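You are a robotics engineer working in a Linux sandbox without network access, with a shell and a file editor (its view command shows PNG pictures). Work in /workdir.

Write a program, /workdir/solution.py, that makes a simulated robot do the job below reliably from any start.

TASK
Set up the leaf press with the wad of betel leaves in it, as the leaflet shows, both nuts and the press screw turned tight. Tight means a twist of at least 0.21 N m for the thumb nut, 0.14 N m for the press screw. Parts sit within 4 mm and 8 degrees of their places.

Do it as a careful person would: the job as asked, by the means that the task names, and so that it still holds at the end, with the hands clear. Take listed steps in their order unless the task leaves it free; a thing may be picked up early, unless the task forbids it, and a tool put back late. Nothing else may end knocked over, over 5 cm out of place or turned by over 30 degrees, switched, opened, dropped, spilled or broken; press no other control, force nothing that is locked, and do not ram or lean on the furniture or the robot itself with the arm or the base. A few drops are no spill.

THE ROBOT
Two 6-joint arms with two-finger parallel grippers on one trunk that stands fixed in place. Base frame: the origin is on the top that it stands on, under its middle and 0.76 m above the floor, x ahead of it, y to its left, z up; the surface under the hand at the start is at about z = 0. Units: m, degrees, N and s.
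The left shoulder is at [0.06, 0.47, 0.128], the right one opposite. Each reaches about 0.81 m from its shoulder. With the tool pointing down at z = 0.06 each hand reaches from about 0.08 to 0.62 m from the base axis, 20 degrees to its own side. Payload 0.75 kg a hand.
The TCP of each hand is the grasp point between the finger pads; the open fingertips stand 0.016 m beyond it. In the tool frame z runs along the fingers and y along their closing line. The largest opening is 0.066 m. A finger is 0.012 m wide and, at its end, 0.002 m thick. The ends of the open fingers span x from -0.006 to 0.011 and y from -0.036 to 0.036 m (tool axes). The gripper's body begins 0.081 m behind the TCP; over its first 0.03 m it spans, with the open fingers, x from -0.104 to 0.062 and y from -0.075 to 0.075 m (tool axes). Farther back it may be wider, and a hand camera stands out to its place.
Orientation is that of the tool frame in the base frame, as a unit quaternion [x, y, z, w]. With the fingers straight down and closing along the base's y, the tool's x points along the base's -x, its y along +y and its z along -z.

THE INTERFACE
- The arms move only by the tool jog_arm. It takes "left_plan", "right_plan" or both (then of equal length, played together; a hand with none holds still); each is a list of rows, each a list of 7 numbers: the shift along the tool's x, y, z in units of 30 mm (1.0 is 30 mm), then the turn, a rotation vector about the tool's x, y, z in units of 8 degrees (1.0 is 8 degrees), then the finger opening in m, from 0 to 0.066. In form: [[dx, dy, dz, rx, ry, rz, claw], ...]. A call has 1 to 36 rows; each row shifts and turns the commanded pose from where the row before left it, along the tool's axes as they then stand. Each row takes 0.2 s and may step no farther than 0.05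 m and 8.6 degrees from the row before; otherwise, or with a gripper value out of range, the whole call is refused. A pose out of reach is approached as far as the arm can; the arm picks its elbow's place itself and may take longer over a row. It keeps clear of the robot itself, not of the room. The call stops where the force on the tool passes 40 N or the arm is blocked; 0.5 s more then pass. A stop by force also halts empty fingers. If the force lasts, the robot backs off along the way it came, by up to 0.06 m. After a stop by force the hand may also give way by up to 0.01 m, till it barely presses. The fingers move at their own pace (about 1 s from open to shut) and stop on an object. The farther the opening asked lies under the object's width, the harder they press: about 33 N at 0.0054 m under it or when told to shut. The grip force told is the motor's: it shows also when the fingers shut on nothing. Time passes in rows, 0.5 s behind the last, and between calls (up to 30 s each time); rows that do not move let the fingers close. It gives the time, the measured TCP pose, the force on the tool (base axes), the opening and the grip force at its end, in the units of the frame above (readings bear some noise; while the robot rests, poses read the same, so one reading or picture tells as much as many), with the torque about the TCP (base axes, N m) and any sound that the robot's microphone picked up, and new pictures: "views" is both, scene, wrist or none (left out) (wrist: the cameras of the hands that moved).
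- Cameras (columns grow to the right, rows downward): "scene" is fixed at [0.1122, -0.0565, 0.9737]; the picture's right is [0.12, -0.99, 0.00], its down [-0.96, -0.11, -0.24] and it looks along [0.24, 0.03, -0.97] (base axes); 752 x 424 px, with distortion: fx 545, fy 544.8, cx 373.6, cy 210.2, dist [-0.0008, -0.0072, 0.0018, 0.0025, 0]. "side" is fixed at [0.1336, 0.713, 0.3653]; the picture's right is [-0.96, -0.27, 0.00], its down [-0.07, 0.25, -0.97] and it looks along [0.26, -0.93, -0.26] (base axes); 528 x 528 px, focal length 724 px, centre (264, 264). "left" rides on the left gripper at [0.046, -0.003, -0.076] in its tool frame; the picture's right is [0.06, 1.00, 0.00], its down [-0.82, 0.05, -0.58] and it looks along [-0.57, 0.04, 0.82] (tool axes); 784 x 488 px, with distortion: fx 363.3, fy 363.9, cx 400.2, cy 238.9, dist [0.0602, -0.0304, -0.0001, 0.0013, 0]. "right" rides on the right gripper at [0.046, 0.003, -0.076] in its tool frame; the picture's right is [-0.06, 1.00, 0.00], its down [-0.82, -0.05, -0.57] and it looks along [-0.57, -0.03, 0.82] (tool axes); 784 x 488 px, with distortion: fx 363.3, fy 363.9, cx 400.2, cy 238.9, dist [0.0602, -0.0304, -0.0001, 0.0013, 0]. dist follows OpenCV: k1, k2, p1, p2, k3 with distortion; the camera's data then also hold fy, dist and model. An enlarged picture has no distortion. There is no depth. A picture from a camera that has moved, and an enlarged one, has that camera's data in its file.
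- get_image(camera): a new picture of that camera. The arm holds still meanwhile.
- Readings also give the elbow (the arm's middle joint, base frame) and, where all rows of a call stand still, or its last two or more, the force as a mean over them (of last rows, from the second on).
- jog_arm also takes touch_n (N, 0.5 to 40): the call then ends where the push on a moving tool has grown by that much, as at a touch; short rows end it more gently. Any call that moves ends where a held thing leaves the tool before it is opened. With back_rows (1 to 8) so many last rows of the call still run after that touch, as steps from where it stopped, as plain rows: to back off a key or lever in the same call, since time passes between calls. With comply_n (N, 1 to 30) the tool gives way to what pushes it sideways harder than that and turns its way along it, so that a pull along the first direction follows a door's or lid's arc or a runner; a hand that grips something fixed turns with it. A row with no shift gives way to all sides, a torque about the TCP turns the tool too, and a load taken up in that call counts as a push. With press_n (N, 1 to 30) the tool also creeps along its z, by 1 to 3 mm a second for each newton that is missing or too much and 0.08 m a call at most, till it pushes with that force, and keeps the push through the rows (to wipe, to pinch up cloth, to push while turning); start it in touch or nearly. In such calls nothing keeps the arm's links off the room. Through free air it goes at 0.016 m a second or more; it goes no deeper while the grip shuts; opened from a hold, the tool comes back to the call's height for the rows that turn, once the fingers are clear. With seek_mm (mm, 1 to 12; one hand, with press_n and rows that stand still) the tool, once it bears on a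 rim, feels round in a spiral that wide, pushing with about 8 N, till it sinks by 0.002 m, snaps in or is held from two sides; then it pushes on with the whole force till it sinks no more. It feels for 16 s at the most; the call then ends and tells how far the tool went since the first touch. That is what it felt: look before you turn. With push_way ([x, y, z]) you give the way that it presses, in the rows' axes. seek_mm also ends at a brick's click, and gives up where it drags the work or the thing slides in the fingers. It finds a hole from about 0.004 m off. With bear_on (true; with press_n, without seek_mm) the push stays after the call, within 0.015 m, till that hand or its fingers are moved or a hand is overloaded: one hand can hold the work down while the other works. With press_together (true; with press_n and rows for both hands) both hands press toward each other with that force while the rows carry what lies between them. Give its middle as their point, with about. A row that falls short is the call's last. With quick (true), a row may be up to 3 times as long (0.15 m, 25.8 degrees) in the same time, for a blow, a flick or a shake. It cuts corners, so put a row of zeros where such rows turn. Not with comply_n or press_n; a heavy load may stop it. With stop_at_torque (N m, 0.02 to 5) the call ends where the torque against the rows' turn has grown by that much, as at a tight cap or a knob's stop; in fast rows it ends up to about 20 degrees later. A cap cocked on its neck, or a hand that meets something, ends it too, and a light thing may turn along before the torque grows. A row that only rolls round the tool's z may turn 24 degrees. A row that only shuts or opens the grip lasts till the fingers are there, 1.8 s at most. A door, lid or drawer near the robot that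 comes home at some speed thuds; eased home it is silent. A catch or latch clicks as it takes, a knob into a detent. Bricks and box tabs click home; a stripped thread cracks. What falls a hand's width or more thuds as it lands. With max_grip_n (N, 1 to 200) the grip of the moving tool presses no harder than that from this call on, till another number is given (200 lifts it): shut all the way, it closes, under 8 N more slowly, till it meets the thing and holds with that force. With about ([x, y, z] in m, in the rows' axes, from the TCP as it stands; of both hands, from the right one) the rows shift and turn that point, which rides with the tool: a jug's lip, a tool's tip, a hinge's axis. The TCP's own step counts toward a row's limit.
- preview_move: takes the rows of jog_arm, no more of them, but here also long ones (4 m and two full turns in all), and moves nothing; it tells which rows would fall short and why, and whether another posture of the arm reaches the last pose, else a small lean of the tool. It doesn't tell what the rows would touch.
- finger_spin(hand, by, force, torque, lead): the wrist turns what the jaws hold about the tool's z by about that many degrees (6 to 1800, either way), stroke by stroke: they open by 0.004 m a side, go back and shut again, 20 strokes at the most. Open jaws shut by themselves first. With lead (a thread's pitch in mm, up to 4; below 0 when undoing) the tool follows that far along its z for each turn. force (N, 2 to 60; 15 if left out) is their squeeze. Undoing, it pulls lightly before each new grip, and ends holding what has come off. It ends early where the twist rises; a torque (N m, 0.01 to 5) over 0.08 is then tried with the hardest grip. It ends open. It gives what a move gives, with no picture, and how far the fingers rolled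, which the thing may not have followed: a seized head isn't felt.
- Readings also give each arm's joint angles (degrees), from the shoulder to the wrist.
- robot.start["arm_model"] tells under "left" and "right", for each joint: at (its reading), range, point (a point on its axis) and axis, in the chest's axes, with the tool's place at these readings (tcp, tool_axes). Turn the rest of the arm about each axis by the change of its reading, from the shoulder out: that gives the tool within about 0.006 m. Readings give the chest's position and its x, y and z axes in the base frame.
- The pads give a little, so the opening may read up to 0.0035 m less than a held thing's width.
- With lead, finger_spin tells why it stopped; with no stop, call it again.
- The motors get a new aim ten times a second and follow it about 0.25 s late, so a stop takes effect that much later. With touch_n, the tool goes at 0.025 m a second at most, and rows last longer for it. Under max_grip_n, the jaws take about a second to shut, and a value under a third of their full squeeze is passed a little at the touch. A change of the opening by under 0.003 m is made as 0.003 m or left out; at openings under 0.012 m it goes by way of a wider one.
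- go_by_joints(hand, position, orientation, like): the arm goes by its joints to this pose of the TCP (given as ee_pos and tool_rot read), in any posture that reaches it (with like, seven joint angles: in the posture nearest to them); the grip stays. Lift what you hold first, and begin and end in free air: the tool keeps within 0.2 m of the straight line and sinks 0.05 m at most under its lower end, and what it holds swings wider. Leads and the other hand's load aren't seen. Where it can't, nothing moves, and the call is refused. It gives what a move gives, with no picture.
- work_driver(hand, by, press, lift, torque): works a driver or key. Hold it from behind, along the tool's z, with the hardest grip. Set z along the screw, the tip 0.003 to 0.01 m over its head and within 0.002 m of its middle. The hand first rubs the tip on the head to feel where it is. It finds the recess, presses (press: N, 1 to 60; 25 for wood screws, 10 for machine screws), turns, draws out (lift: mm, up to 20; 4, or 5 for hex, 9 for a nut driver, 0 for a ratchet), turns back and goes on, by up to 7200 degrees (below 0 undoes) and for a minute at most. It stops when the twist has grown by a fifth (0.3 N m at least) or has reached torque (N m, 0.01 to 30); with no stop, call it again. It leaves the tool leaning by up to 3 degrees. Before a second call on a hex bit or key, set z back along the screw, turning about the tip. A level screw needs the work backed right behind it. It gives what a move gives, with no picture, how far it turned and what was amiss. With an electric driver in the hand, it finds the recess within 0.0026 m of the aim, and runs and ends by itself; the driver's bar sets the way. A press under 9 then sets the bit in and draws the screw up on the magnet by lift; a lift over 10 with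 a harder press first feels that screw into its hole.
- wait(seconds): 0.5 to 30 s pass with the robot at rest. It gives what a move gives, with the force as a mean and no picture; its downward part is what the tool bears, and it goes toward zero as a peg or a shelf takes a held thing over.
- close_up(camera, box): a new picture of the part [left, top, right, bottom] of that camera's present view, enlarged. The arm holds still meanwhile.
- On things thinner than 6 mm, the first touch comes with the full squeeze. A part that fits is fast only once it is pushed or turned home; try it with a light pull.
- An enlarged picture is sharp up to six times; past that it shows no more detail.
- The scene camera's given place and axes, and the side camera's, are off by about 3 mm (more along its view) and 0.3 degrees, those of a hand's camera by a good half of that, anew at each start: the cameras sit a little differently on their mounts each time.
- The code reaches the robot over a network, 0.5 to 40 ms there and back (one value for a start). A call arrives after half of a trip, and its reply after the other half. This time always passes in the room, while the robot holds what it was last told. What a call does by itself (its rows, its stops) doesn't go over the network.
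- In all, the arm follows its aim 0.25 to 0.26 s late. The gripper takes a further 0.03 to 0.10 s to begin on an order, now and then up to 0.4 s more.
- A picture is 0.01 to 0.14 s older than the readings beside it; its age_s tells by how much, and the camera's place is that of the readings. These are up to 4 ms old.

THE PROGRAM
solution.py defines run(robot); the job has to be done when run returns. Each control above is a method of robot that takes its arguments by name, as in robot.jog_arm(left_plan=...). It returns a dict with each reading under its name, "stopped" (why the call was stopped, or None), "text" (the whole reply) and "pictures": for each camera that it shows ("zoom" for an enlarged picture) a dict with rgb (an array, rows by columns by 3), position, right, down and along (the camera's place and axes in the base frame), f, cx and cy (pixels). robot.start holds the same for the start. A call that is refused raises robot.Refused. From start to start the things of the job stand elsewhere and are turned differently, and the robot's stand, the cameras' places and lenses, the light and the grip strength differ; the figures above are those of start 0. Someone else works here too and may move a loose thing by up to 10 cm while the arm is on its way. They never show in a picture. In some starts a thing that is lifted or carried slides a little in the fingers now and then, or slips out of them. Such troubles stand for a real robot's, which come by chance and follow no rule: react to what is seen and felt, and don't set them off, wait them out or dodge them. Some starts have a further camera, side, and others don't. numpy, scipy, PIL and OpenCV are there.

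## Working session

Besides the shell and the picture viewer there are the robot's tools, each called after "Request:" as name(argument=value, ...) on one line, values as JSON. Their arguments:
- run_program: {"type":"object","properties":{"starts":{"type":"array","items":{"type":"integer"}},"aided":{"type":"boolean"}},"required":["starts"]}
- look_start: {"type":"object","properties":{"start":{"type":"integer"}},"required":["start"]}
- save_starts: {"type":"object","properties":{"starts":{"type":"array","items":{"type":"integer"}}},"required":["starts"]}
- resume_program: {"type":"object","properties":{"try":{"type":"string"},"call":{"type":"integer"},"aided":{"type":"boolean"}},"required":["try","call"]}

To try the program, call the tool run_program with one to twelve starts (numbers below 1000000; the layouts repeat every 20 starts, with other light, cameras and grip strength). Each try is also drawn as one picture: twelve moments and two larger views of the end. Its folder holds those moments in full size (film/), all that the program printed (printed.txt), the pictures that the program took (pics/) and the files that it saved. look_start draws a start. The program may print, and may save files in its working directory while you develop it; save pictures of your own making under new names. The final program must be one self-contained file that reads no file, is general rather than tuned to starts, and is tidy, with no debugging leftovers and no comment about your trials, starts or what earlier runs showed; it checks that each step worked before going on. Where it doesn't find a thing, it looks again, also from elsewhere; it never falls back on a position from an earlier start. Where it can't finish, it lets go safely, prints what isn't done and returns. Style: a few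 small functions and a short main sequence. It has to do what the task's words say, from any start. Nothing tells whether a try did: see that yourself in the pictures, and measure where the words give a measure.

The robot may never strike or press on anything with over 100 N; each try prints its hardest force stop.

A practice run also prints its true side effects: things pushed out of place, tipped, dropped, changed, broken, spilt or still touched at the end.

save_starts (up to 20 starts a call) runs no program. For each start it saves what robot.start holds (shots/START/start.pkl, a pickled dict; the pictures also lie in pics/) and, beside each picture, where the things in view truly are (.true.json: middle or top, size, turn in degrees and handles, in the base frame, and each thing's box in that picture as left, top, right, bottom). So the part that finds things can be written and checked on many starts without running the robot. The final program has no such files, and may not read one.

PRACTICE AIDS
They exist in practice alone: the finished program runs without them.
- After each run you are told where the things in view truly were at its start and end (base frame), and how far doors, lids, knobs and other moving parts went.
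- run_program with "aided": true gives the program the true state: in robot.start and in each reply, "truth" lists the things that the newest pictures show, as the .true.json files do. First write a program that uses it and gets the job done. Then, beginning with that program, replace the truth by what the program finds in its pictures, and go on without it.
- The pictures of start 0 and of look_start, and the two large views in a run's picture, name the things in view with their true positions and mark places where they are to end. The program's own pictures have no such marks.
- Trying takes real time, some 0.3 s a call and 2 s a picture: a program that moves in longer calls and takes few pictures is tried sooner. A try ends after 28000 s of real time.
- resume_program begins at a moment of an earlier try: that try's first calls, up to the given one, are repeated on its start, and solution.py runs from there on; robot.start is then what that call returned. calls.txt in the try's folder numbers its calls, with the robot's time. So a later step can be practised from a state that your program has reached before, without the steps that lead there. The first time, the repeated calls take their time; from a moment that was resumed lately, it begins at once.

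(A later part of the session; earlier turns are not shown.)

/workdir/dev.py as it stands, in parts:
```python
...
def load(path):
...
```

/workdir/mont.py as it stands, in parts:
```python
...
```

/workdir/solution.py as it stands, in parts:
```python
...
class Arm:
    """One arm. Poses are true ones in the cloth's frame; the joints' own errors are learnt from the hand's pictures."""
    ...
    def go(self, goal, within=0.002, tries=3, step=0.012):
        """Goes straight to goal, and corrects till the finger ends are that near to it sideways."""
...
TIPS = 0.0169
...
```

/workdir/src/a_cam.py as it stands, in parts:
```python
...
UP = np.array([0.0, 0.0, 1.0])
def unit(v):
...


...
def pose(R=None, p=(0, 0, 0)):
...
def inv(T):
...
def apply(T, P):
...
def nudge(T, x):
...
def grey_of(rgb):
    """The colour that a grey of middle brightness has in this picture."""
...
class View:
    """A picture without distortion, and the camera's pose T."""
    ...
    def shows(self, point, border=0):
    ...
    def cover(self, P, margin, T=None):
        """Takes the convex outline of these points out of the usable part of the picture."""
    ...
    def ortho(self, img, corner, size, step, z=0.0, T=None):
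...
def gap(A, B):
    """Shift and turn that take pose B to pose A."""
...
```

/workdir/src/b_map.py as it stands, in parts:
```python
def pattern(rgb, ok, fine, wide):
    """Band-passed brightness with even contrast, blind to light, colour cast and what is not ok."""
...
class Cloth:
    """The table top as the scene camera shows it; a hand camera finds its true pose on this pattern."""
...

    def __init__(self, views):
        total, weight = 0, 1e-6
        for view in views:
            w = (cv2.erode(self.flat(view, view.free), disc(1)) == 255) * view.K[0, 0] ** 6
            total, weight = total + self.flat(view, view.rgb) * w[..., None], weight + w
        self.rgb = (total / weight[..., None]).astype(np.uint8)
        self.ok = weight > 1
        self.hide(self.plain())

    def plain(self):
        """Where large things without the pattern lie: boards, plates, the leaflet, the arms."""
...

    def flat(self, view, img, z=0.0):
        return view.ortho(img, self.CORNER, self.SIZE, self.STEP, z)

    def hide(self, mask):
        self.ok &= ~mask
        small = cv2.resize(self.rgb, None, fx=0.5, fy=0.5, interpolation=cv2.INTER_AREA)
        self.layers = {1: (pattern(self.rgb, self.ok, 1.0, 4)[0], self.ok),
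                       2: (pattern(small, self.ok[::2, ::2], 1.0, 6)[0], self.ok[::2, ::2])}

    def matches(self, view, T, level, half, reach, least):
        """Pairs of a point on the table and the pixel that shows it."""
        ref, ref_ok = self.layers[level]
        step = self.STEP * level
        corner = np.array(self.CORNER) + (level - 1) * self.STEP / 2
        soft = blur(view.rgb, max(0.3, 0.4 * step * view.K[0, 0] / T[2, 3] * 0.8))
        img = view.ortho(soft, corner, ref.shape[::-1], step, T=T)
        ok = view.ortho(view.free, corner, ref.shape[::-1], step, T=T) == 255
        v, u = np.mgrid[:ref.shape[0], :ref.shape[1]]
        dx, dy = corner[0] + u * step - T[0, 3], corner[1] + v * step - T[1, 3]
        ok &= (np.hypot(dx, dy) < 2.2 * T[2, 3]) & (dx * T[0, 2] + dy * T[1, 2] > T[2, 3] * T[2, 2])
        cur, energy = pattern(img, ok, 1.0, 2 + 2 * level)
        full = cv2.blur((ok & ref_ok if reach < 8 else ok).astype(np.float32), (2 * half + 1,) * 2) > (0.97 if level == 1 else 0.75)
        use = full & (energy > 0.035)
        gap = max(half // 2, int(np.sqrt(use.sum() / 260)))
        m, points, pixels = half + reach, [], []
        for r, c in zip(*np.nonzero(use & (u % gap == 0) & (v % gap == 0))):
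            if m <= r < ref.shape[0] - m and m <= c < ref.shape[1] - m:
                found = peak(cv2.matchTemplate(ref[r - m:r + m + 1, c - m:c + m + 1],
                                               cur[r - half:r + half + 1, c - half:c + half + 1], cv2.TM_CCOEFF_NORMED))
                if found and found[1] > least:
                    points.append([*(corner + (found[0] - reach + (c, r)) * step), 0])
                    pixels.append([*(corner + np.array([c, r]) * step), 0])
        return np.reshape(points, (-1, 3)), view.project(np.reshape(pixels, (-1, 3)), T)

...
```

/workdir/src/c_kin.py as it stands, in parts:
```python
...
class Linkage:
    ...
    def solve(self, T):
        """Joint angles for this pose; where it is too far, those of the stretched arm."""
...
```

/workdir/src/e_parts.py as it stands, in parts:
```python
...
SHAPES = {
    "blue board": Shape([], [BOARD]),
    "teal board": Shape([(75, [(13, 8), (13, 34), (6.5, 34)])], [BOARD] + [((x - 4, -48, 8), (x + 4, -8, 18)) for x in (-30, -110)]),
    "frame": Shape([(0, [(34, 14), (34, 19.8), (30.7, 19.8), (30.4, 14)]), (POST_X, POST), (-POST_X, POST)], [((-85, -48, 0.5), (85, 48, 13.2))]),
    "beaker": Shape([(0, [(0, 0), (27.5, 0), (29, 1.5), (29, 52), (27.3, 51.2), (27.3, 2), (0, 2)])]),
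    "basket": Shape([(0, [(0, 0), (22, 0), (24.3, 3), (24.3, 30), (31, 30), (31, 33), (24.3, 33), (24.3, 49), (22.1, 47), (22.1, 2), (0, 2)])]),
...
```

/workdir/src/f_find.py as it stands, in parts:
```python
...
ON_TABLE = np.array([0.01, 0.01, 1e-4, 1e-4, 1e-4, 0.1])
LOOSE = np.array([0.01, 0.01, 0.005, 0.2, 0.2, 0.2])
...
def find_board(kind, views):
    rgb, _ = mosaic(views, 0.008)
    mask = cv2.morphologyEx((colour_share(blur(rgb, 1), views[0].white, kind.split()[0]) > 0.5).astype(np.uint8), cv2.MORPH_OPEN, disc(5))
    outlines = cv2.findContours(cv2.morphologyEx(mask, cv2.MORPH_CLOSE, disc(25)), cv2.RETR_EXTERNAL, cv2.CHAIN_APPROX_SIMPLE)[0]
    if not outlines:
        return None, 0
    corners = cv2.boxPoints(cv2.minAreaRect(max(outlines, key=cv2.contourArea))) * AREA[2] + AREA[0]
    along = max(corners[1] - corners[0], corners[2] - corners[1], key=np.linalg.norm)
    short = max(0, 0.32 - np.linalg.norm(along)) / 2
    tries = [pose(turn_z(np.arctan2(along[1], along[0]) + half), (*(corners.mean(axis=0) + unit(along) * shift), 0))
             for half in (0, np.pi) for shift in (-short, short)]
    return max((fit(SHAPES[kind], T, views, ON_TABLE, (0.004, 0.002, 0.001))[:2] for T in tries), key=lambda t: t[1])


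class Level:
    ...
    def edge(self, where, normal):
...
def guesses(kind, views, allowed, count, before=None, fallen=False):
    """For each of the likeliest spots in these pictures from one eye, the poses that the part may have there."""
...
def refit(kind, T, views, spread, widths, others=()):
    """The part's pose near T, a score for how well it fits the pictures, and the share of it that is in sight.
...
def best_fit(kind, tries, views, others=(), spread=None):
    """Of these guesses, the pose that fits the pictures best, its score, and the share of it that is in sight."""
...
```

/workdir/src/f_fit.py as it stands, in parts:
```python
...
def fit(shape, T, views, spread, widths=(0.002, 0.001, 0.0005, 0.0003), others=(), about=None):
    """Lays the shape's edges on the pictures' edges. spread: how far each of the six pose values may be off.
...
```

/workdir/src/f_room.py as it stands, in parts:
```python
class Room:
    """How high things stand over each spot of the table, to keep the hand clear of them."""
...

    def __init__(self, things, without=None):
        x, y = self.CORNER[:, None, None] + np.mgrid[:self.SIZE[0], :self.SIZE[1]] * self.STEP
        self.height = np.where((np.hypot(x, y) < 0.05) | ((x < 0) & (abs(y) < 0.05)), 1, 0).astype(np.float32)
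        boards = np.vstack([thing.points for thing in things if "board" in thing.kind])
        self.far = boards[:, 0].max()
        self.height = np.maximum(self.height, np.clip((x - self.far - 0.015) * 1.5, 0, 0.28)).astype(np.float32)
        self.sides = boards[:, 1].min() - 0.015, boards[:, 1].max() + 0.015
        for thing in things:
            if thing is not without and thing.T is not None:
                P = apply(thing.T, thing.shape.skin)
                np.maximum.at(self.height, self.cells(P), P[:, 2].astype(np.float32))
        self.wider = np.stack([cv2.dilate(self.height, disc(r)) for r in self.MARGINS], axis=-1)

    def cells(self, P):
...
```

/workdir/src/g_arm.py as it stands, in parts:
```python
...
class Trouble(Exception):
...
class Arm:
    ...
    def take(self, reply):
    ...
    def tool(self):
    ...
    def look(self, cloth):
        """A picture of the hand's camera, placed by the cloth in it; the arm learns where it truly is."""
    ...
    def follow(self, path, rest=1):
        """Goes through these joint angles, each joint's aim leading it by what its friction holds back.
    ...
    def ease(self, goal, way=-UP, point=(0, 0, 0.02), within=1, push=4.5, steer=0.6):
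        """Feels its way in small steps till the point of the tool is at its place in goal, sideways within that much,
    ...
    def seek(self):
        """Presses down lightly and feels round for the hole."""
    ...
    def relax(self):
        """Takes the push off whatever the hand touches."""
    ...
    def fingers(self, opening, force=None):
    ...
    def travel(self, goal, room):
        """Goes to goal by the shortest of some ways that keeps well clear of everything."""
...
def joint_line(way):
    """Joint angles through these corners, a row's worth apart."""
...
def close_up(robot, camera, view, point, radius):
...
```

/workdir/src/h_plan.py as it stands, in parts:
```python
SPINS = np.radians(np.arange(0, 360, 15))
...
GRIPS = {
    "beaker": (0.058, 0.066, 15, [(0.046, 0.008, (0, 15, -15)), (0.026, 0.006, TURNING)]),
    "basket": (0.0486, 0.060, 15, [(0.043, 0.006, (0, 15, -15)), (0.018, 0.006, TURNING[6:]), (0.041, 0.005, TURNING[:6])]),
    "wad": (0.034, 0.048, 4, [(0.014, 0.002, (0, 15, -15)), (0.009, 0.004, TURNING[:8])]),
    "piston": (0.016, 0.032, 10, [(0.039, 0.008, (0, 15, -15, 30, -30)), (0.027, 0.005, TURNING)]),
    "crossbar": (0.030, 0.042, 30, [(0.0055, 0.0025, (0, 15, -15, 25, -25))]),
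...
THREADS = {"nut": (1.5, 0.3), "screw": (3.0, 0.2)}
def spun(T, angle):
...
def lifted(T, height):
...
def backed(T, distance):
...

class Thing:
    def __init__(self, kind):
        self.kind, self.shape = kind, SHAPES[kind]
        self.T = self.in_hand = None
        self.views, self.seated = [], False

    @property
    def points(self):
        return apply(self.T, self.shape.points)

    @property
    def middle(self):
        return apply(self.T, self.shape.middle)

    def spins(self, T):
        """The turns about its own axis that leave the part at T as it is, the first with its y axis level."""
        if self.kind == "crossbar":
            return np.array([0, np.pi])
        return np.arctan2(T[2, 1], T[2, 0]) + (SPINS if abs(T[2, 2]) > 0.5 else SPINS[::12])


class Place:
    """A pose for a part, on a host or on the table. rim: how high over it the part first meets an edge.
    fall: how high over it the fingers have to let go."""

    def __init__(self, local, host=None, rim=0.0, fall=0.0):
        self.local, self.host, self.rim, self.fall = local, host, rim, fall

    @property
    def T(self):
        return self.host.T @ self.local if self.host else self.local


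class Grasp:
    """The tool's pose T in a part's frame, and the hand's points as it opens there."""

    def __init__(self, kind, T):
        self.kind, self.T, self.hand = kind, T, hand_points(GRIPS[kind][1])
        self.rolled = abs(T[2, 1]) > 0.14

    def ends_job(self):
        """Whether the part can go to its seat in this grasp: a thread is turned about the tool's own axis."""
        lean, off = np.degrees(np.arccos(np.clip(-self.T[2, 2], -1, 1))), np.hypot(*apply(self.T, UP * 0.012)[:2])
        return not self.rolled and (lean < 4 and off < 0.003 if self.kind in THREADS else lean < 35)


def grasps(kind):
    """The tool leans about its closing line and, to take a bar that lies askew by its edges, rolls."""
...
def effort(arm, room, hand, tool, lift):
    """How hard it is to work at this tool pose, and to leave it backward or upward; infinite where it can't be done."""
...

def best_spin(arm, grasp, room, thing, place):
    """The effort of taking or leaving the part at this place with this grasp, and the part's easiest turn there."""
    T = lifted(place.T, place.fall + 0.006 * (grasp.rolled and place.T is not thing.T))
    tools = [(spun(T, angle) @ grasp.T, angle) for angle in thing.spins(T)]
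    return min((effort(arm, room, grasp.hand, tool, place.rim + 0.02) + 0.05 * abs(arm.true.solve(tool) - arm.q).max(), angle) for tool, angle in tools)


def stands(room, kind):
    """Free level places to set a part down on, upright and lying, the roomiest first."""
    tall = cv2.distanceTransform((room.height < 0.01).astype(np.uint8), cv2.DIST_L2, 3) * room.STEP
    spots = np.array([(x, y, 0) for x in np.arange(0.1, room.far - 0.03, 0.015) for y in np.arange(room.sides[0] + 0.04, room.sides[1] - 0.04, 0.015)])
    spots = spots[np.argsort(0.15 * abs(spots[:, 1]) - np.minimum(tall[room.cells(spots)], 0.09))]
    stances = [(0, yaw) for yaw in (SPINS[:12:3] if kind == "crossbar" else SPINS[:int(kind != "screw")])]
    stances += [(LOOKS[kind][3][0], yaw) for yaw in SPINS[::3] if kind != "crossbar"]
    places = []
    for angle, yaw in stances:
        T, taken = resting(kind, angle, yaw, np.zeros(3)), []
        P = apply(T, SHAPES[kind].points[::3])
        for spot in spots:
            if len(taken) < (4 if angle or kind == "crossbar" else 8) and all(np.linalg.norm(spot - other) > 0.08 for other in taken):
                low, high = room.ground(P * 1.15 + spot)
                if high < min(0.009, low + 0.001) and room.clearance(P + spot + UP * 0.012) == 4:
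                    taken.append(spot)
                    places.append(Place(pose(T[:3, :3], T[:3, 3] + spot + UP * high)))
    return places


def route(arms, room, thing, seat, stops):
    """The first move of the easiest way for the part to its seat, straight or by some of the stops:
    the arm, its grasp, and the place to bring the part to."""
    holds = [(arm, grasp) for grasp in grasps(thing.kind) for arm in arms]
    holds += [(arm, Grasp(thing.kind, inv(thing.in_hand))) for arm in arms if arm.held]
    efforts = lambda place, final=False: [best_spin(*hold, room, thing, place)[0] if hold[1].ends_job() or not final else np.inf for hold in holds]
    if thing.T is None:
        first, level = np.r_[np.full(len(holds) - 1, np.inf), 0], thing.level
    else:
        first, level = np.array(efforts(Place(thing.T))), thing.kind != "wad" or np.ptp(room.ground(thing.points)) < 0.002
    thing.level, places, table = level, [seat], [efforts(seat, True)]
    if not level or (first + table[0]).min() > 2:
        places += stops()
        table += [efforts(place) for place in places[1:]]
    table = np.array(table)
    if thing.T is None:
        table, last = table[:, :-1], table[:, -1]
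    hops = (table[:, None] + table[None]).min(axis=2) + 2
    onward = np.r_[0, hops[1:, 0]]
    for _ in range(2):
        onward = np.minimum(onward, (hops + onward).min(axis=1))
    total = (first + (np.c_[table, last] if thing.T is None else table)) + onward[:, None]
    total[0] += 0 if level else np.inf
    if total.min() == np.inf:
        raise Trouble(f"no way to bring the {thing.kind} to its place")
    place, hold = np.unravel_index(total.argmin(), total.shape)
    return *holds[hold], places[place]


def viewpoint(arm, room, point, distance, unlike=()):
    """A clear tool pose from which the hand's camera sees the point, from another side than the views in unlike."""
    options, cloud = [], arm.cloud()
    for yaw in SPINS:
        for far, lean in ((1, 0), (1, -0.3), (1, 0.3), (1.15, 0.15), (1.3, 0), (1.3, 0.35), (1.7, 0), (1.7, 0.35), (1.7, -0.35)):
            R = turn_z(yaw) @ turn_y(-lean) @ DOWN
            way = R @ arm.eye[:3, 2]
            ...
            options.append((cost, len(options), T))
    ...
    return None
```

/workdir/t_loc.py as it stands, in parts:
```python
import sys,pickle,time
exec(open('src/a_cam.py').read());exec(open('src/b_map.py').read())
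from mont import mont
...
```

```bash
cd /workdir && python3 - <<'EOF'
import re
s=open('src/h_plan.py').read()
a=s.index('class Thing:'); b=s.index('class Grasp:')
s=s[:a]+'''class Thing:
    """T: its pose, None while it is held or not found. views: the hand's pictures that last showed it.
    not_at: spots where it was looked for in vain."""

    def __init__(self, kind):
        self.kind, self.shape = kind, SHAPES[kind]
        self.T = self.in_hand = self.seat = None
        self.views, self.not_at, self.seated = [], [], False

    @property
    def points(self):
        return apply(self.T, self.shape.points)

    @property
    def middle(self):
        return apply(self.T, self.shape.middle)

    def spins(self, T):
        """The turns about its own axis that leave the part at T as it is, the first with its y axis level."""
        if self.kind == "crossbar":
            return np.array([0, np.pi])
        return np.arctan2(T[2, 1], T[2, 0]) + (SPINS if abs(T[2, 2]) > 0.5 else SPINS[::12])


class Place:
    """A pose for a part, on a host or on the table. over: how high over it the fingers stop lowering the part.
    rim: how much higher still the part may meet an edge."""

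    def __init__(self, local, host=None, rim=0.0, over=0.0):
        self.local, self.host, self.rim, self.over = local, host, rim, over

    @property
    def T(self):
        return self.host.T @ self.local if self.host else self.local


'''+s[b:]
a=s.index('def best_spin'); b=s.index('def stands')
s=s[:a]+'''def best_spin(arm, grasp, room, thing, place=None):
    """The effort of taking the part with this grasp, or of leaving it at the place, and the part's easiest turn for that."""
    if place is thing.seat and not grasp.ends_job():
        return np.inf, 0
    T, lift = (lifted(place.T, place.over + 0.006 * grasp.rolled), place.rim + 0.02) if place else (thing.T, 0.03)
    tools = [(spun(T, angle) @ grasp.T, angle) for angle in thing.spins(T)]
    return min((effort(arm, room, grasp.hand, tool, lift) + 0.05 * abs(arm.true.solve(tool) - arm.q).max(), angle) for tool, angle in tools)


'''+s[b:]
a=s.index('def route'); b=s.index('def viewpoint')
s=s[:a]+'''def route(arms, room, thing, stops):
    """The first move of the easiest way for the part to its seat, straight or with new grasps at some stops:
    the arm, its grasp, and the place to bring the part to."""
    efforts = lambda holds, places: np.array([[best_spin(*hold, room, thing, place)[0] for hold in holds] for place in places])
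    holds = [(arm, grasp) for grasp in grasps(thing.kind) for arm in arms]
    first = [(arm, Grasp(thing.kind, inv(thing.in_hand))) for arm in arms if arm.held] or holds
    taking = efforts(holds, [None])[0] if first is holds else 0
    places = [thing.seat]
    total = taking + efforts(first, places)
    if total.min() > 2:
        places += stops + stands(room, thing.kind)
        table = efforts(holds, places)
        hops = (table[:, None] + table[None]).min(axis=2) + 2
        onward = np.r_[0, hops[1:, 0]]
        for _ in range(2):
            onward = np.minimum(onward, (hops + onward).min(axis=1))
        total = taking + (table if first is holds else efforts(first, places)) + onward[:, None]
    if total.min() == np.inf:
        raise Trouble(f"no way to bring the {thing.kind} to its place")
    place, hold = np.unravel_index(total.argmin(), total.shape)
    return *first[hold], places[place]


'''+s[b:]
open('src/h_plan.py','w').write(s)

s=open('src/b_map.py').read()
s=s.replace('''    def __init__(self, views):
        total, weight = 0, 1e-6
''','''    def __init__(self, views, things):
        total, weight = 0, 1e-6
''')
s=s.replace('''        self.hide(self.plain())
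''','''        bare = copy.copy(views[0])
        bare.free = bare.free.copy()
        for thing in things:
            for piece in thing.shape.pieces:
                bare.cover(apply(thing.T, piece), 2)
        self.ok &= ~self.plain() & (self.flat(bare, bare.free) == 255)
        small = cv2.resize(self.rgb, None, fx=0.5, fy=0.5, interpolation=cv2.INTER_AREA)
        self.layers = {1: (pattern(self.rgb, self.ok, 1.0, 4)[0], self.ok),
                       2: (pattern(small, self.ok[::2, ::2], 1.0, 6)[0], self.ok[::2, ::2])}
''')
a=s.index('    def hide(self, mask):'); b=s.index('    def matches(')
s=s[:a]+s[b:]
s=s.replace('''    def flat(self, view, img, z=0.0):
        return view.ortho(img, self.CORNER, self.SIZE, self.STEP, z)''','''    def flat(self, view, img):
        return view.ortho(img, self.CORNER, self.SIZE, self.STEP)''')
s=s.replace('''        gap = max(half // 2, int(np.sqrt(use.sum() / 260)))''','''        apart = max(half // 2, int(np.sqrt(use.sum() / 260)))''').replace('(u % gap == 0) & (v % gap == 0)','(u % apart == 0) & (v % apart == 0)')
open('src/b_map.py','w').write(s)
EOF
cat > src/i_bench.py <<'EOF'
FOUND = 0.22
IN_HAND = np.array([0.003, 0.001, 0.003, 0.03, 0.12, 0.03])


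def anywhere(P):
    return np.ones(P.shape[:-1], bool)


class Bench:
    """The robot at its table, and what it knows of the things there. One arm is busy at a time; the other is parked."""

    def __init__(self, robot):
        self.robot, self.arms = robot, [Arm(robot, side) for side in ("left", "right")]
        self.boards = [Thing("blue board"), Thing("teal board")]
        self.frame = Thing("frame")
        self.parts = [Thing(kind) for kind in ("crossbar", "basket", "beaker", "piston", "wad", "screw", "nut", "nut")]
        self.sleeve = Place(pose(p=(0.075, 0, 0.010)), self.boards[1], rim=0.024)
        self.busy = self.scene = self.before = self.cloth = None

    def known(self, without=None):
        return [thing for thing in [*self.boards, self.frame, *self.parts] if thing.T is not None and thing is not without]

    def room(self, without=None):
        return Room(self.known(without))

    def around(self, thing):
        """The shapes and poses of what may hide the thing."""
        others = [(other.shape, other.T) for other in self.known(thing) if other not in self.boards]
        return others + [(arm.held.shape, arm.tool @ arm.held.in_hand) for arm in self.arms if arm.held]

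    def shift(self, thing, T):
        """Notes a new pose; what is seated goes along with the frame."""
        for part in self.parts:
            if part.seated and thing is self.frame:
                part.T = T @ inv(thing.T) @ part.T
        thing.T = T

    def begin(self):
        for arm in self.arms:
            arm.follow(joint_line([arm.q, arm.true.solve(arm.parking)]))
        self.survey()
        on_board = lambda P: np.any([(abs(apply(inv(board.T), P)[..., :2]) < (0.19, 0.082)).all(axis=-1) for board in self.boards], axis=0)
        for part in self.parts:
            part.T = self.search(part, self.scene, on_board, fallen=False)
        self.cloth = Cloth(self.scene, self.known())

    def survey(self):
        """Takes the scene camera's pictures with both arms parked, and finds the boards and the frame in them."""
        self.use(None)
        for _ in range(3):
            whole = View(self.robot.get_image(camera="scene")["pictures"]["scene"], self.scene and self.scene[0].white)
            pieces = [close_up(self.robot, "scene", whole, np.array([x, y, 0]), 0.135) for x in (0.2, 0.42) for y in (-0.22, 0, 0.22)]
            self.before, self.scene = self.scene, [whole] + [view for view in pieces if view]
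            poses = [find_board(board.kind, self.scene[1:]) for board in self.boards] + [self.search(self.frame, self.scene)]
            if all(T is not None for T in poses):
                break
        else:
            raise Trouble("the frame and the boards aren't to be seen")
        if self.frame.T is not None and poses[2][:3, 0] @ self.frame.T[:3, 0] < 0:
            poses[2] = spun(poses[2], np.pi)
        for thing, T in zip([*self.boards, self.frame], poses):
            self.shift(thing, T)

    def candidates(self, thing, views, where, before=None, fallen=True, count=4):
        """Groups of poses that the thing may have in these pictures from one eye, away from the other parts."""
        taken = [part.middle for part in self.parts if part.T is not None and thing not in (part, self.frame)] + thing.not_at
        taken += [apply(self.sleeve.T, UP * self.sleeve.rim)] if thing.kind == "nut" else []
        eye = views[0].eye

        def allowed(P):
            rays, ok = unit(P - eye), where(P)
            for spot in taken:
                ok &= rays @ unit(spot - eye) < np.cos(0.016 / np.linalg.norm(spot - eye))
            return ok
        return guesses(thing.kind, views, allowed, count, before, fallen)

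    def search(self, thing, views, where=anywhere, before=None, fallen=True):
        """The thing's likeliest pose in these pictures from one eye; None if nothing looks like it."""
        found = [(None, 0.7 * FOUND)]
        for tries in self.candidates(thing, views, where, before, fallen):
            sharp = [view for view in views[1:] if view.shows(tries[0][:3, 3], 30)][:1] or views[:1]
            found.append(best_fit(thing.kind, tries, sharp, self.around(thing)))
        return max(found, key=lambda result: result[1])[0]

    def use(self, arm):
        """Parks the other arm. An arm learns from high up where it truly is before it goes near anything."""
        if self.busy not in (None, arm):
            self.busy.travel(self.busy.parking, self.room())
        self.busy, views = arm, []
        for x in (0.15, 0.3, 0.1, 0.4, 0.2) if arm else ():
            if not arm.placed:
                views += self.look_at(np.array([x, self.frame.T[1, 3], 0]), 0.4, views)
        if arm and not arm.placed:
            raise Trouble(f"the {arm.side} hand's camera finds no bearings")

    def look_at(self, point, distance, unlike=()):
        """The busy hand's picture of the point, in a list that is empty where it can't get one."""
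        room = self.room()
        T = viewpoint(self.busy, room, point, distance, unlike)
        if T is None:
            return []
        self.busy.travel(T, room)
        return [self.busy.look(self.cloth)]

    def look_round(self, point, distance, count):
        """Pictures of the point from several sides, by the nearer hand if it can."""
        for arm in sorted(self.arms, key=lambda arm: abs(arm.told.shoulder[1] - point[1]) - 0.12 * (arm is self.busy)):
            self.use(arm)
            views = []
            for _ in range(count):
                views += self.look_at(point, distance, views)
            if views:
                return views
        return []

    def confirm(self, thing, views):
        """Fits a thing again where it was. False where these pictures should show it there and don't."""
        fixed = thing.seated or thing not in self.parts
        T, score, sight = best_fit(thing.kind, [thing.T], views, self.around(thing), ON_TABLE if fixed else LOOSE)
        if score > FOUND and sight > 0.3:
            self.shift(thing, T)
        return score > 0.7 * FOUND or sight < 0.5

    def inspect(self, part):
        """Finds the part's exact pose near where it is thought to be, and checks on its neighbours. False if it isn't there."""
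        spot = part.middle
        views = self.look_round(np.r_[spot[:2], part.points[:, 2].max()], 0.17, 2)
        near = lambda reach: lambda P: np.linalg.norm(P[..., :2] - spot[:2], axis=-1) < reach
        groups = [[part.T]] + [tries for view in views for tries in self.candidates(part, [view], near(0.05), count=1)]
        T, score, _ = max((best_fit(part.kind, tries, views, self.around(part)) for tries in groups), key=lambda result: result[1])
        part.T, part.views, part.not_at = (T, views, []) if score > FOUND else (None, [], part.not_at + [spot])
        for thing in self.known(part):
            if not thing.seated and np.linalg.norm(thing.middle - spot) < 0.17 and not self.confirm(thing, views):
                if thing not in self.parts:
                    raise Trouble(f"the {thing.kind} has moved")
                thing.T = None
        for other in self.parts:
            if other.T is None and other is not part:
                other.T = self.search(other, views[-1:], near(0.12))
        return part.T is not None

    def find(self, part):
        """Makes sure of the part's pose. Where it isn't, it is searched by the scene camera and then by the hands' cameras."""
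        if part.T is not None and self.inspect(part):
            return
        self.survey()
        for other in self.parts:
            if other.T is None:
                other.T = self.search(other, self.scene, before=self.before)
        spots = [np.array([x, y, 0]) for y in (-0.28, -0.1, 0.1, 0.28) for x in (0.15, 0.3, 0.45)]
        for spot in [None] * 3 + spots:
            if part.T is None:
                views = self.scene if spot is None else self.look_round(spot, 0.28, 1)
                part.T = self.search(part, views) if views else None
            if part.T is not None and self.inspect(part):
                return
        part.not_at = []
        raise Trouble(f"the {part.kind} isn't to be found")

    def check_hand(self):
        """A picture of the busy hand, by which the part's pose in its fingers is fitted anew."""
        arm, part = self.busy, self.busy.held
        view = arm.look(self.cloth)
        own = copy.copy(view)
        own.T = arm.eye
        tries = [nudge(part.in_hand, np.array(x)) for x in [(0, 0, z, 0, a, 0) for z in (0, 0.004) for a in (0, 0.2, -0.2)]]
        T, score, _ = best_fit(part.kind, tries, [own], spread=IN_HAND)
        if score > 0.5 * FOUND:
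            part.in_hand = T
        return view
EOF
cat > src/j_job.py <<'EOF'
def pick(bench, arm, part, grasp):
    width, opening, force, _ = GRIPS[part.kind]
    bench.use(arm)
    spin, was = best_spin(arm, grasp, bench.room(part), part)[1], part.middle
    goal = lambda: spun(part.T, spin) @ grasp.T
    arm.claw = opening
    arm.travel(backed(goal(), 0.04), bench.room())
    view, others = arm.look(bench.cloth), bench.around(part)
    T, score, _ = best_fit(part.kind, [part.T], [view], others)
    if score < 0.7 * FOUND or np.linalg.norm(apply(T, part.shape.middle) - was) > 0.005:
        raise Trouble(f"the {part.kind} isn't where it was")
    part.T = refit(part.kind, part.T, part.views + [view], LOOSE, (0.0008, 0.0004, 0.0003), others)[0]
    arm.go(backed(goal(), 0.02))
    if arm.ease(goal(), way=goal()[:3, 2], within=0.0012) > 0.003:
        raise Trouble(f"the fingers don't get round the {part.kind}")
    in_hand = inv(arm.tool) @ part.T
    arm.fingers(0, force)
    if abs(arm.width - width) > 0.006:
        raise Trouble(f"the fingers missed the {part.kind}")
    arm.held, part.in_hand, part.T = part, in_hand, None
    arm.go(lifted(arm.tool, 0.05))
    bench.check_hand()


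def lower(bench, arm, place):
    """Brings the held part over the place, lines it up by the hand's pictures and lowers it till it bears."""
    part = arm.held
    spin = best_spin(arm, Grasp(part.kind, inv(part.in_hand)), bench.room(), part, place)[1]
    goal = lambda height: lifted(spun(place.T, spin), place.over + height) @ inv(part.in_hand)
    down = lambda height, **how: arm.ease(goal(height), point=part.in_hand[:3, 3], **how)
    arm.travel(goal(place.rim + 0.025), bench.room())
    for height in (0.006, 0.003):
        view = bench.check_hand()
        if place is part.seat and not Grasp(part.kind, inv(part.in_hand)).ends_job():
            raise Trouble(f"the {part.kind} has slid in the fingers")
        for host in dict.fromkeys([bench.frame] * (place is part.seat) + [place.host] * bool(place.host)):
            if not bench.confirm(host, [view]):
                raise Trouble(f"the {host.kind} has moved")
        if height > 0.005:
            arm.go(goal(place.rim + 0.012))
        down(place.rim + height, within=0.0007 if place.host else 0.003)
    beyond = 0 if part.kind == "wad" and place.over else 0.003
    if down(-beyond) > beyond + 0.004 and place.host:
        arm.seek()
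        if down(-beyond, steer=0) > beyond + 0.004:
            raise Trouble(f"the {part.kind} doesn't go in")


def let_go(arm):
    part, T = arm.held, arm.tool @ arm.held.in_hand
    arm.relax()
    arm.held, part.T = None, T
    arm.fingers(arm.width + (0.006 if part.kind == "wad" else 0.01))
    arm.go(backed(arm.tool, 0.035))


def tighten(bench, arm):
    """Turns the held nut or screw down its thread till it is tight."""
    part = arm.held
    pitch, torque = THREADS[part.kind]
    for _ in range(5):
        reply = arm.take(bench.robot.finger_spin(hand=arm.side, by=1200, force=20, torque=torque, lead=pitch))
        arm.aim = arm.read
        if reply["stopped"]:
            break


def sits(bench, part, views):
    """Whether these pictures show the part in its seat."""
    seat = spun(part.seat.T, 0)
    T, score, _ = best_fit(part.kind, [seat], views, bench.around(part))
    off = gap(T, seat)
    return score > 0.7 * FOUND and np.linalg.norm(off[:3]) < 0.004 and np.linalg.norm(off[3:5]) < 0.12


def move(bench, part):
    """One move of the part toward its seat."""
    stops = [bench.sleeve] * (part.kind == "screw")
    if not (bench.busy and bench.busy.held):
        bench.find(part)
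        if np.linalg.norm(part.T[:3, 3] - part.seat.T[:3, 3]) < 0.006 and part.kind not in THREADS and sits(bench, part, part.views):
            part.T, part.seated = part.seat.T, True
            return
        arm, grasp, _ = route(bench.arms, bench.room(part), part, stops)
        pick(bench, arm, part, grasp)
    arm, _, place = route(bench.arms, bench.room(), part, stops)
    lower(bench, arm, place)
    if place is part.seat and part.kind in THREADS:
        tighten(bench, arm)
    let_go(arm)
    part.T = place.T
    if place is part.seat:
        part.seated = sits(bench, part, [arm.look(bench.cloth)])


def back_off(bench):
    """Gets the busy hand clear of whatever it is at, with empty fingers opened."""
    arm = bench.busy
    if arm:
        arm.relax()
        if not arm.held:
            arm.fingers(max(arm.claw, arm.width + 0.01))
        arm.go(lifted(arm.tool, 0.05) if arm.held else backed(arm.tool, 0.05))


def mount(bench, part):
    for _ in range(12):
        try:
            move(bench, part)
        except Trouble as trouble:
            print(f"Trying again: {trouble}.")
            back_off(bench)
            if "has moved" in str(trouble):
                bench.survey()
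        if part.seated:
            return
    raise Trouble(f"the {part.kind} can't be brought to its seat")


def steps(bench):
    """The parts in the leaflet's order, each with its seat."""
    crossbar, basket, beaker, piston, wad, screw, nut, other_nut = bench.parts
    seats = [(beaker, bench.frame, 0, 0.016, 0.005, 0), (basket, beaker, 0, 0.0225, 0.03, 0), (wad, basket, 0, 0.002, 0.012, 0.037),
             (piston, basket, 0, 0.0197, 0.029, 0), (crossbar, bench.frame, 0, 0.117, 0.026, 0),
             (nut, bench.frame, -0.062, 0.128, 0.002, 0.013), (other_nut, bench.frame, 0.062, 0.128, 0.002, 0.013),
             (screw, crossbar, 0, -0.010, 0.003, 0.021)]
    for part, host, x, z, rim, over in seats:
        part.seat = Place(pose(p=(x, 0, z)), host, rim, over)
    return [part for part, *_ in seats]


def run(robot):
    bench = Bench(robot)
    parts = steps(bench)
    try:
        bench.begin()
        for part in parts:
            mount(bench, part)
        bench.use(None)
    except Trouble as trouble:
        print(f"Stopped: {trouble}. Not done: " + ", ".join(part.kind for part in parts if not part.seated))
EOF
python3 - <<'EOF'
s=open('/workdir/src/f_find.py').read()
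s=s.replace('''    if not outlines:
        return None, 0
''','''    if not outlines:
        return None
''')
s=s.replace('''    return max((fit(SHAPES[kind], T, views, ON_TABLE, (0.004, 0.002, 0.001))[:2] for T in tries), key=lambda t: t[1])
''','''    T, found, _ = max((fit(SHAPES[kind], T, views, ON_TABLE, (0.004, 0.002, 0.001)) for T in tries), key=lambda result: result[1])
    return T if found > 0.2 else None
''')
open('/workdir/src/f_find.py','w').write(s)
s=open('/workdir/src/f_room.py').read()
s=s.replace('def __init__(self, things, without=None):','def __init__(self, things):')
s=s.replace('''            if thing is not without and thing.T is not None:
                P = apply(thing.T, thing.shape.skin)
                np.maximum.at(self.height, self.cells(P), P[:, 2].astype(np.float32))
''','''            P = apply(thing.T, thing.shape.skin)
            np.maximum.at(self.height, self.cells(P), P[:, 2].astype(np.float32))
''')
open('/workdir/src/f_room.py','w').write(s)
EOF
cat t_det.py; ls runs/006_start21 shots/0 shots/0/pics; grep -n "" runs/017_start25/calls.txt | head -8 | cut -c1-200
```

```text
from dev import *
NAMES={'leaf press frame':'frame','juice beaker':'beaker','strainer basket':'basket','betel leaf wad':'wad','piston':'piston','crossbar':'crossbar','thumb nut':'nut','press screw':'screw'}
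def scenes():
    for f in sorted(glob.glob('runs/006*/data.pkl')):
        d=load(f); yield f.split('/')[1],d['scene'],d['truth']
    for f in sorted(glob.glob('runs/*/keep.pkl')):
        k=load(f)[0]
        if k.get('truth'): yield f.split('/')[1],k['views'],k['truth']
if __name__=='__main__':
  for name,views,truth in scenes():
    if len(sys.argv)>1 and not any(a in name for a in sys.argv[1:]): continue
    w=grey_of(views[0].rgb)
    for v in views: v.white=w
    t0=time.time(); out=[]; items=[]
    for k in ('blue board','teal board'):
        T,f=find_board(k,views[1:]); out.append(f'{k[:4]} {f:.2f} {np.degrees(np.arctan2(T[1,0],T[0,0])):.0f}')
    for k in LOOKS:
        P=spots(k,views,lambda P:np.ones(len(P),bool),12)
        for t in truth:
            if NAMES.get(t['name'])==k:
                d=np.linalg.norm(P[:,:2]-t['centre'][:2],axis=1); i=np.flatnonzero(d<(.035 if k=='screw' else .017))
                out.append(f"{k} #{i[0] if len(i) else '--'}")
    print(name,w.round(),' '.join(out),round(time.time()-t0,1))
runs/006_start21:
calls.txt
data.pkl
film
film.png
pics
printed.txt
solution.py

shots/0:
pics
start.pkl

shots/0/pics:
000_left.json
000_left.png
000_left.true.json
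000_right.json
000_right.png
000_right.true.json
000_scene.json
000_scene.png
000_scene.true.json
000_side.json
000_side.png
000_side.true.json
1:1 3.9 s jog_arm
2:2 7.9 s jog_arm
3:3 7.9 s get_image
4:4 7.9 s close_up
5:5 7.9 s close_up
6:6 7.9 s close_up
7:7 8.0 s close_up
8:8 8.0 s close_up
```

```bash
cd /workdir && df -h . | tail -1 && du -sh runs && cat > exp/trace.py <<'EOF'
import pickle,time,sys,os,traceback
LOG=open('log.txt','w'); KEEP=[]; S=dict(calls=0,truth=[],bench=None,part=None,ease=None,t0=time.process_time())
np.set_printoptions(suppress=True,precision=1,linewidth=200,floatmode='fixed',sign=' ')
NAMES={'leaf press frame':'frame','juice beaker':'beaker','strainer basket':'basket','betel leaf wad':'wad','piston':'piston','crossbar':'crossbar','thumb nut':'nut','press screw':'screw','strainer board':'blue board','crossbar board':'teal board'}
def log(*a): print(f"{S['calls']:3d}",*a,file=LOG,flush=True)
def v3(v): return '['+' '.join(f'{x:.1f}' for x in v)+']'
def fmt(T): return 'None' if T is None else f"{v3(T[:3,3]*1000)} t{np.degrees(np.arccos(np.clip(T[2,2],-1,1))):.0f} y{np.degrees(np.arctan2(T[1,0],T[0,0])):.0f}"
def fg(d): return v3(d[:3]*1000)+v3(np.degrees(d[3:]))
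def truths(*only): return '; '.join(f"{NAMES[t['name']]} {[round(v*1000) for v in t['centre']]} y{t['yaw']:.0f} t{t.get('tilt',0):.0f}" for t in S['truth'] if NAMES.get(t['name']) in only)
class Proxy:
    def __init__(s,r): s.r=r; s.start=r.start; s.Refused=r.Refused
    def __getattr__(s,name):
        def call(**k):
            r=getattr(s.r,name)(**k); S['calls']+=1
            if r.get('truth') and r.get('pictures'): S['truth']=r['truth']
            extra={a:b for a,b in r.items() if b and a not in('text','pictures','truth','clock') and not a.startswith(('left_','right_','chest'))}
            if extra: log('   !',name,{a:b for a,b in k.items() if 'plan' not in a},extra)
            return r
        return call
def wrap(owner,name,after=None,before=None):
    f=owner[name] if isinstance(owner,dict) else getattr(owner,name)
    def g(*a,**k):
        caller=sys._getframe(1).f_code.co_name
        if caller=='<genexpr>': caller=sys._getframe(2).f_code.co_name
        m=before(*a,**k) if before else None
        r=f(*a,**k)
        if after: after(r,m,caller,*a,**k)
        return r
    if isinstance(owner,dict): owner[name]=g
    else: setattr(owner,name,g)
G=globals()
def after_look(v,b,c,arm,cloth):
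    B=S['bench']; log('  look',arm.side[0],c,'learnt' if S.get('learnt') else 'NOT learnt',fg(gap(arm.tool,b)),'|',truths(S['part'].kind if S['part'] else '',*(['frame'] if c in('move','check_hand') else [])))
    KEEP.append(dict(call=S['calls'],side=arm.side,T=v.T,white=v.white,eye=arm.eye,width=arm.width,things=[(t.kind,t.T) for t in B.known()],held=arm.held and (arm.held.kind,arm.held.in_hand),truth=S['truth']))
wrap(Arm,'look',after_look,lambda arm,c:arm.tool)
wrap(Arm,'learn',lambda r,*a:S.update(learnt=r))
def after_fit(r,m,c,kind,tries,views,*a,**k):
    if c!='search' or r[1]>.15:
        if c=='confirm' and r[1]>.25 and np.linalg.norm(gap(r[0],tries[0])[:3])<.001: return
        log('   fit',c,kind,f'{r[1]:.2f} sight {r[2]:.2f}',fg(gap(r[0],tries[0])) if len(tries)==1 or c=='check_hand' else fmt(r[0]))
wrap(G,'best_fit',after_fit)
def lean(T): return f"lean {np.degrees(np.arctan2(-T[0,2]*0+np.hypot(T[0,2],T[1,2]),-T[2,2])):.0f} h{apply(T,UP*TIPS)[2]*1000:.0f}"
wrap(G,'route',lambda r,m,c,arms,room,th,stops:log(' route',th.kind,r[0].side,lean(r[1].T),'SEAT' if r[2] is th.seat else 'sleeve' if r[2].host else 'stand '+fmt(r[2].T),f'{time.process_time()-m:.1f}s'),lambda *a:time.process_time())
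def ease_before(arm,goal,way=-UP,point=(0,0,.02),**k): S['ease']=(goal,point,way,[]); return S['calls']
def ease_after(r,m,c,arm,goal,way=-UP,point=(0,0,.02),**k):
    steps=S['ease'][3]; S['ease']=None
    log('  ease',f'left {r*1000:.1f}',fg(gap(goal@pose(p=point),arm.tool@pose(p=point))),' '.join(steps))
wrap(Arm,'ease',ease_after,ease_before)
def play_after(r,m,c,arm,rows,**k):
    if S['ease'] and c=='ease':
        goal,point,way,steps=S['ease']; d=gap(goal@pose(p=point),arm.tool@pose(p=point))[:3]; l=d@way
        steps.append(f'{l*1000:.1f}/{np.linalg.norm(d-l*way)*1000:.1f}/{arm.force[2]:.0f}N')
wrap(Arm,'play',play_after)
wrap(Arm,'travel',lambda r,m,c,arm,goal,room:log('  travel',arm.side[0],c,v3(goal[:3,3]*1000),f'tilt {np.degrees(np.arccos(-goal[2,2])):.0f} miss',fg(gap(goal,arm.tool))))
wrap(Arm,'fingers',lambda r,m,c,arm,o,f=None:log('  fingers',c,f'{o*1000:.0f} -> {arm.width*1000:.1f}',arm.reply[arm.side+'_finger_force'],fg(gap(arm.tool,m))),lambda arm,*a:arm.tool)
wrap(Arm,'seek',lambda r,m,c,arm:log('  seek moved',fg(gap(arm.tool,m))),lambda arm:arm.tool)
wrap(Bench,'begin',lambda r,m,c,B:[log(' begin',t.kind,fmt(t.T)) for t in B.boards+[B.frame]+B.parts])
wrap(Bench,'inspect',lambda r,m,c,B,p:log(' inspect',p.kind,fmt(p.T),'lost:',[q.kind for q in B.parts if q.T is None]))
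wrap(Bench,'survey',lambda r,m,c,B:log(' survey',c,truths(*NAMES.values())))
wrap(G,'sits',lambda r,m,c,B,p,v:log(' sits',p.kind,r))
class Pick(pickle.Pickler):
    def persistent_id(s,o):
        if isinstance(o,Proxy): return 'robot'
        if isinstance(o,type) and G.get(o.__name__) is o and o.__name__!='Rotation': return 'class:'+o.__name__
        if isinstance(o,Shape): return 'shape:'+[k for k,v in SHAPES.items() if v is o][0]
        if isinstance(o,Cloth) and not getattr(s,'all',0): return 'cloth'
        if isinstance(o,View): o.slopes=o.greens=None
def thaw(path,robot,cloth=None):
    class Un(pickle.Unpickler):
        def persistent_load(s,i): return robot if i=='robot' else cloth if i=='cloth' else G[i[6:]] if i.startswith('class') else SHAPES[i[6:]]
    return Un(open(path,'rb')).load()
def checkpoint(B):
    if not os.path.exists('cloth.pkl'):
        p=Pick(open('cloth.pkl','wb')); p.all=1; p.dump((B.cloth,B.scene))
    C=copy.copy(B); C.scene=C.before=None
    for a in B.arms: a.reply=None
    for t in B.parts:
        if t.seated: t.views=[]
    Pick(open(f"ck{S['calls']}.pkl",'wb')).dump(C)
def mount_before(B,p):
    S['part']=p; checkpoint(B); log('=== MOUNT',p.kind,f"cpu {time.process_time()-S['t0']:.0f}s")
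wrap(G,'mount',None,mount_before)
_print=print
def print(*a,**k):
    if 'file' not in k: log('PRINT',*a)
    _print(*a,**k)
RESUME=None
_run=run; _init=Bench.__init__; _begin=Bench.begin; _steps=steps
def run(robot):
    robot=Proxy(robot)
    def init(B,r):
        S['bench']=B
        if not RESUME: return _init(B,r)
        cloth,scene=thaw(f'/workdir/runs/{RESUME[0]}/cloth.pkl',r)
        B.__dict__.update(thaw(f'/workdir/runs/{RESUME[0]}/ck{RESUME[1]}.pkl',r,cloth).__dict__); B.scene=scene; S['calls']=RESUME[1]
        Bench.begin=lambda B:None
        G['steps']=lambda B:[p for p in _steps(B) if not p.seated]
    Bench.__init__=init
    try: _run(robot)
    except Exception:
        log(traceback.format_exc()); raise
    finally: pickle.dump(KEEP,open('keep.pkl','wb')); log('END',f"cpu {time.process_time()-S['t0']:.0f}s")
EOF
cat > t_plan.py <<'EOF'
# offline: scene detection + routes on saved scenes
from dev import *
class R: pass
st=pickle.load(open('shots/0/start.pkl','rb')); r=R(); r.start=st
def scenes():
    for f in sorted(glob.glob('runs/006*/data.pkl')):
        d=load(f); yield f.split('/')[1],d['scene'],d['truth']
B0=Bench(r)
for name,views,truth in scenes():
    if len(sys.argv)>1 and not any(a in name for a in sys.argv[1:]): continue
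    w=grey_of(views[0].rgb)
    for v in views: v.white=w; v.slopes=v.greens=None
    t0=time.time()
    B=Bench(r); parts=steps(B); B.scene=views
    for b in B.boards: b.T=find_board(b.kind,views[1:])
    B.frame.T=B.search(B.frame,views)
    on_board = lambda P: np.any([(abs(apply(inv(board.T), P)[..., :2]) < (0.19, 0.082)).all(axis=-1) for board in B.boards], axis=0)
    for p in B.parts: p.T=B.search(p,views,on_board,fallen=False)
    print(name,round(time.time()-t0,1))
    for p in parts:
        t0=time.time(); out=[]
        try:
            for i in range(4):
                arm,g,pl=route(B.arms,B.room(p),p,[B.sleeve]*(p.kind=='screw'))
                room=B.room(p)
                out.append(f"{arm.side[0]} lean {np.degrees(np.arccos(-g.T[2,2])):.0f} {best_spin(arm,g,room,p)[0]:.1f}+{best_spin(arm,g,room,p,pl)[0]:.1f} "+('SEAT' if pl is p.seat else 'sleeve' if pl.host else str((pl.T[:3,3]*1000).round().astype(int))+f't{np.degrees(np.arccos(pl.T[2,2])):.0f}'))
                p.T=pl.T
                if pl is p.seat: break
        except Trouble as e: out.append(str(e))
        p.T=p.seat.T; p.seated=True
        print('  ',p.kind,' | '.join(out),round(time.time()-t0,1))
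EOF
./py t_plan.py 21 23 24
```

```text
/dev/vda        252G  2.9G   79G   4% /
1.3G	runs
006_start21 23.4
   beaker l lean 0 0.1+0.0 SEAT 0.5
   basket l lean 0 0.0+0.0 SEAT 0.5
   wad l lean 0 0.0+0.0 SEAT 0.4
   piston l lean 0 0.0+0.0 SEAT 0.5
   crossbar no way to bring the crossbar to its place 0.5
   nut no way to bring the nut to its place 3.4
   nut l lean 0 0.3+0.0 SEAT 0.4
   screw no way to bring the screw to its place 0.9
006_start23 24.5
   beaker l lean 0 0.0+0.0 SEAT 0.5
   basket l lean 0 0.0+0.0 SEAT 0.5
   wad l lean 0 0.0+0.0 SEAT 0.4
   piston l lean 0 0.0+0.0 SEAT 0.6
   crossbar r lean 15 0.1+0.1 SEAT 0.1
   nut r lean 20 0.1+0.1 [ 145   86    0]t0 | r lean 0 0.0+0.0 SEAT 4.6
   nut no way to bring the nut to its place 3.8
   screw no way to bring the screw to its place 1.0
006_start24 24.4
   beaker l lean 0 0.0+0.0 SEAT 0.5
   basket l lean 15 0.1+0.1 SEAT 0.5
   wad l lean 0 0.0+0.3 SEAT 0.4
   piston l lean 0 0.0+0.5 SEAT 0.5
   crossbar no way to bring the crossbar to its place 0.5
   nut r lean 0 0.1+0.0 SEAT 0.5
   nut no way to bring the nut to its place 3.9
   screw r lean 60 1.2+0.6 sleeve | r lean 0 0.0+0.0 SEAT 1.4
```

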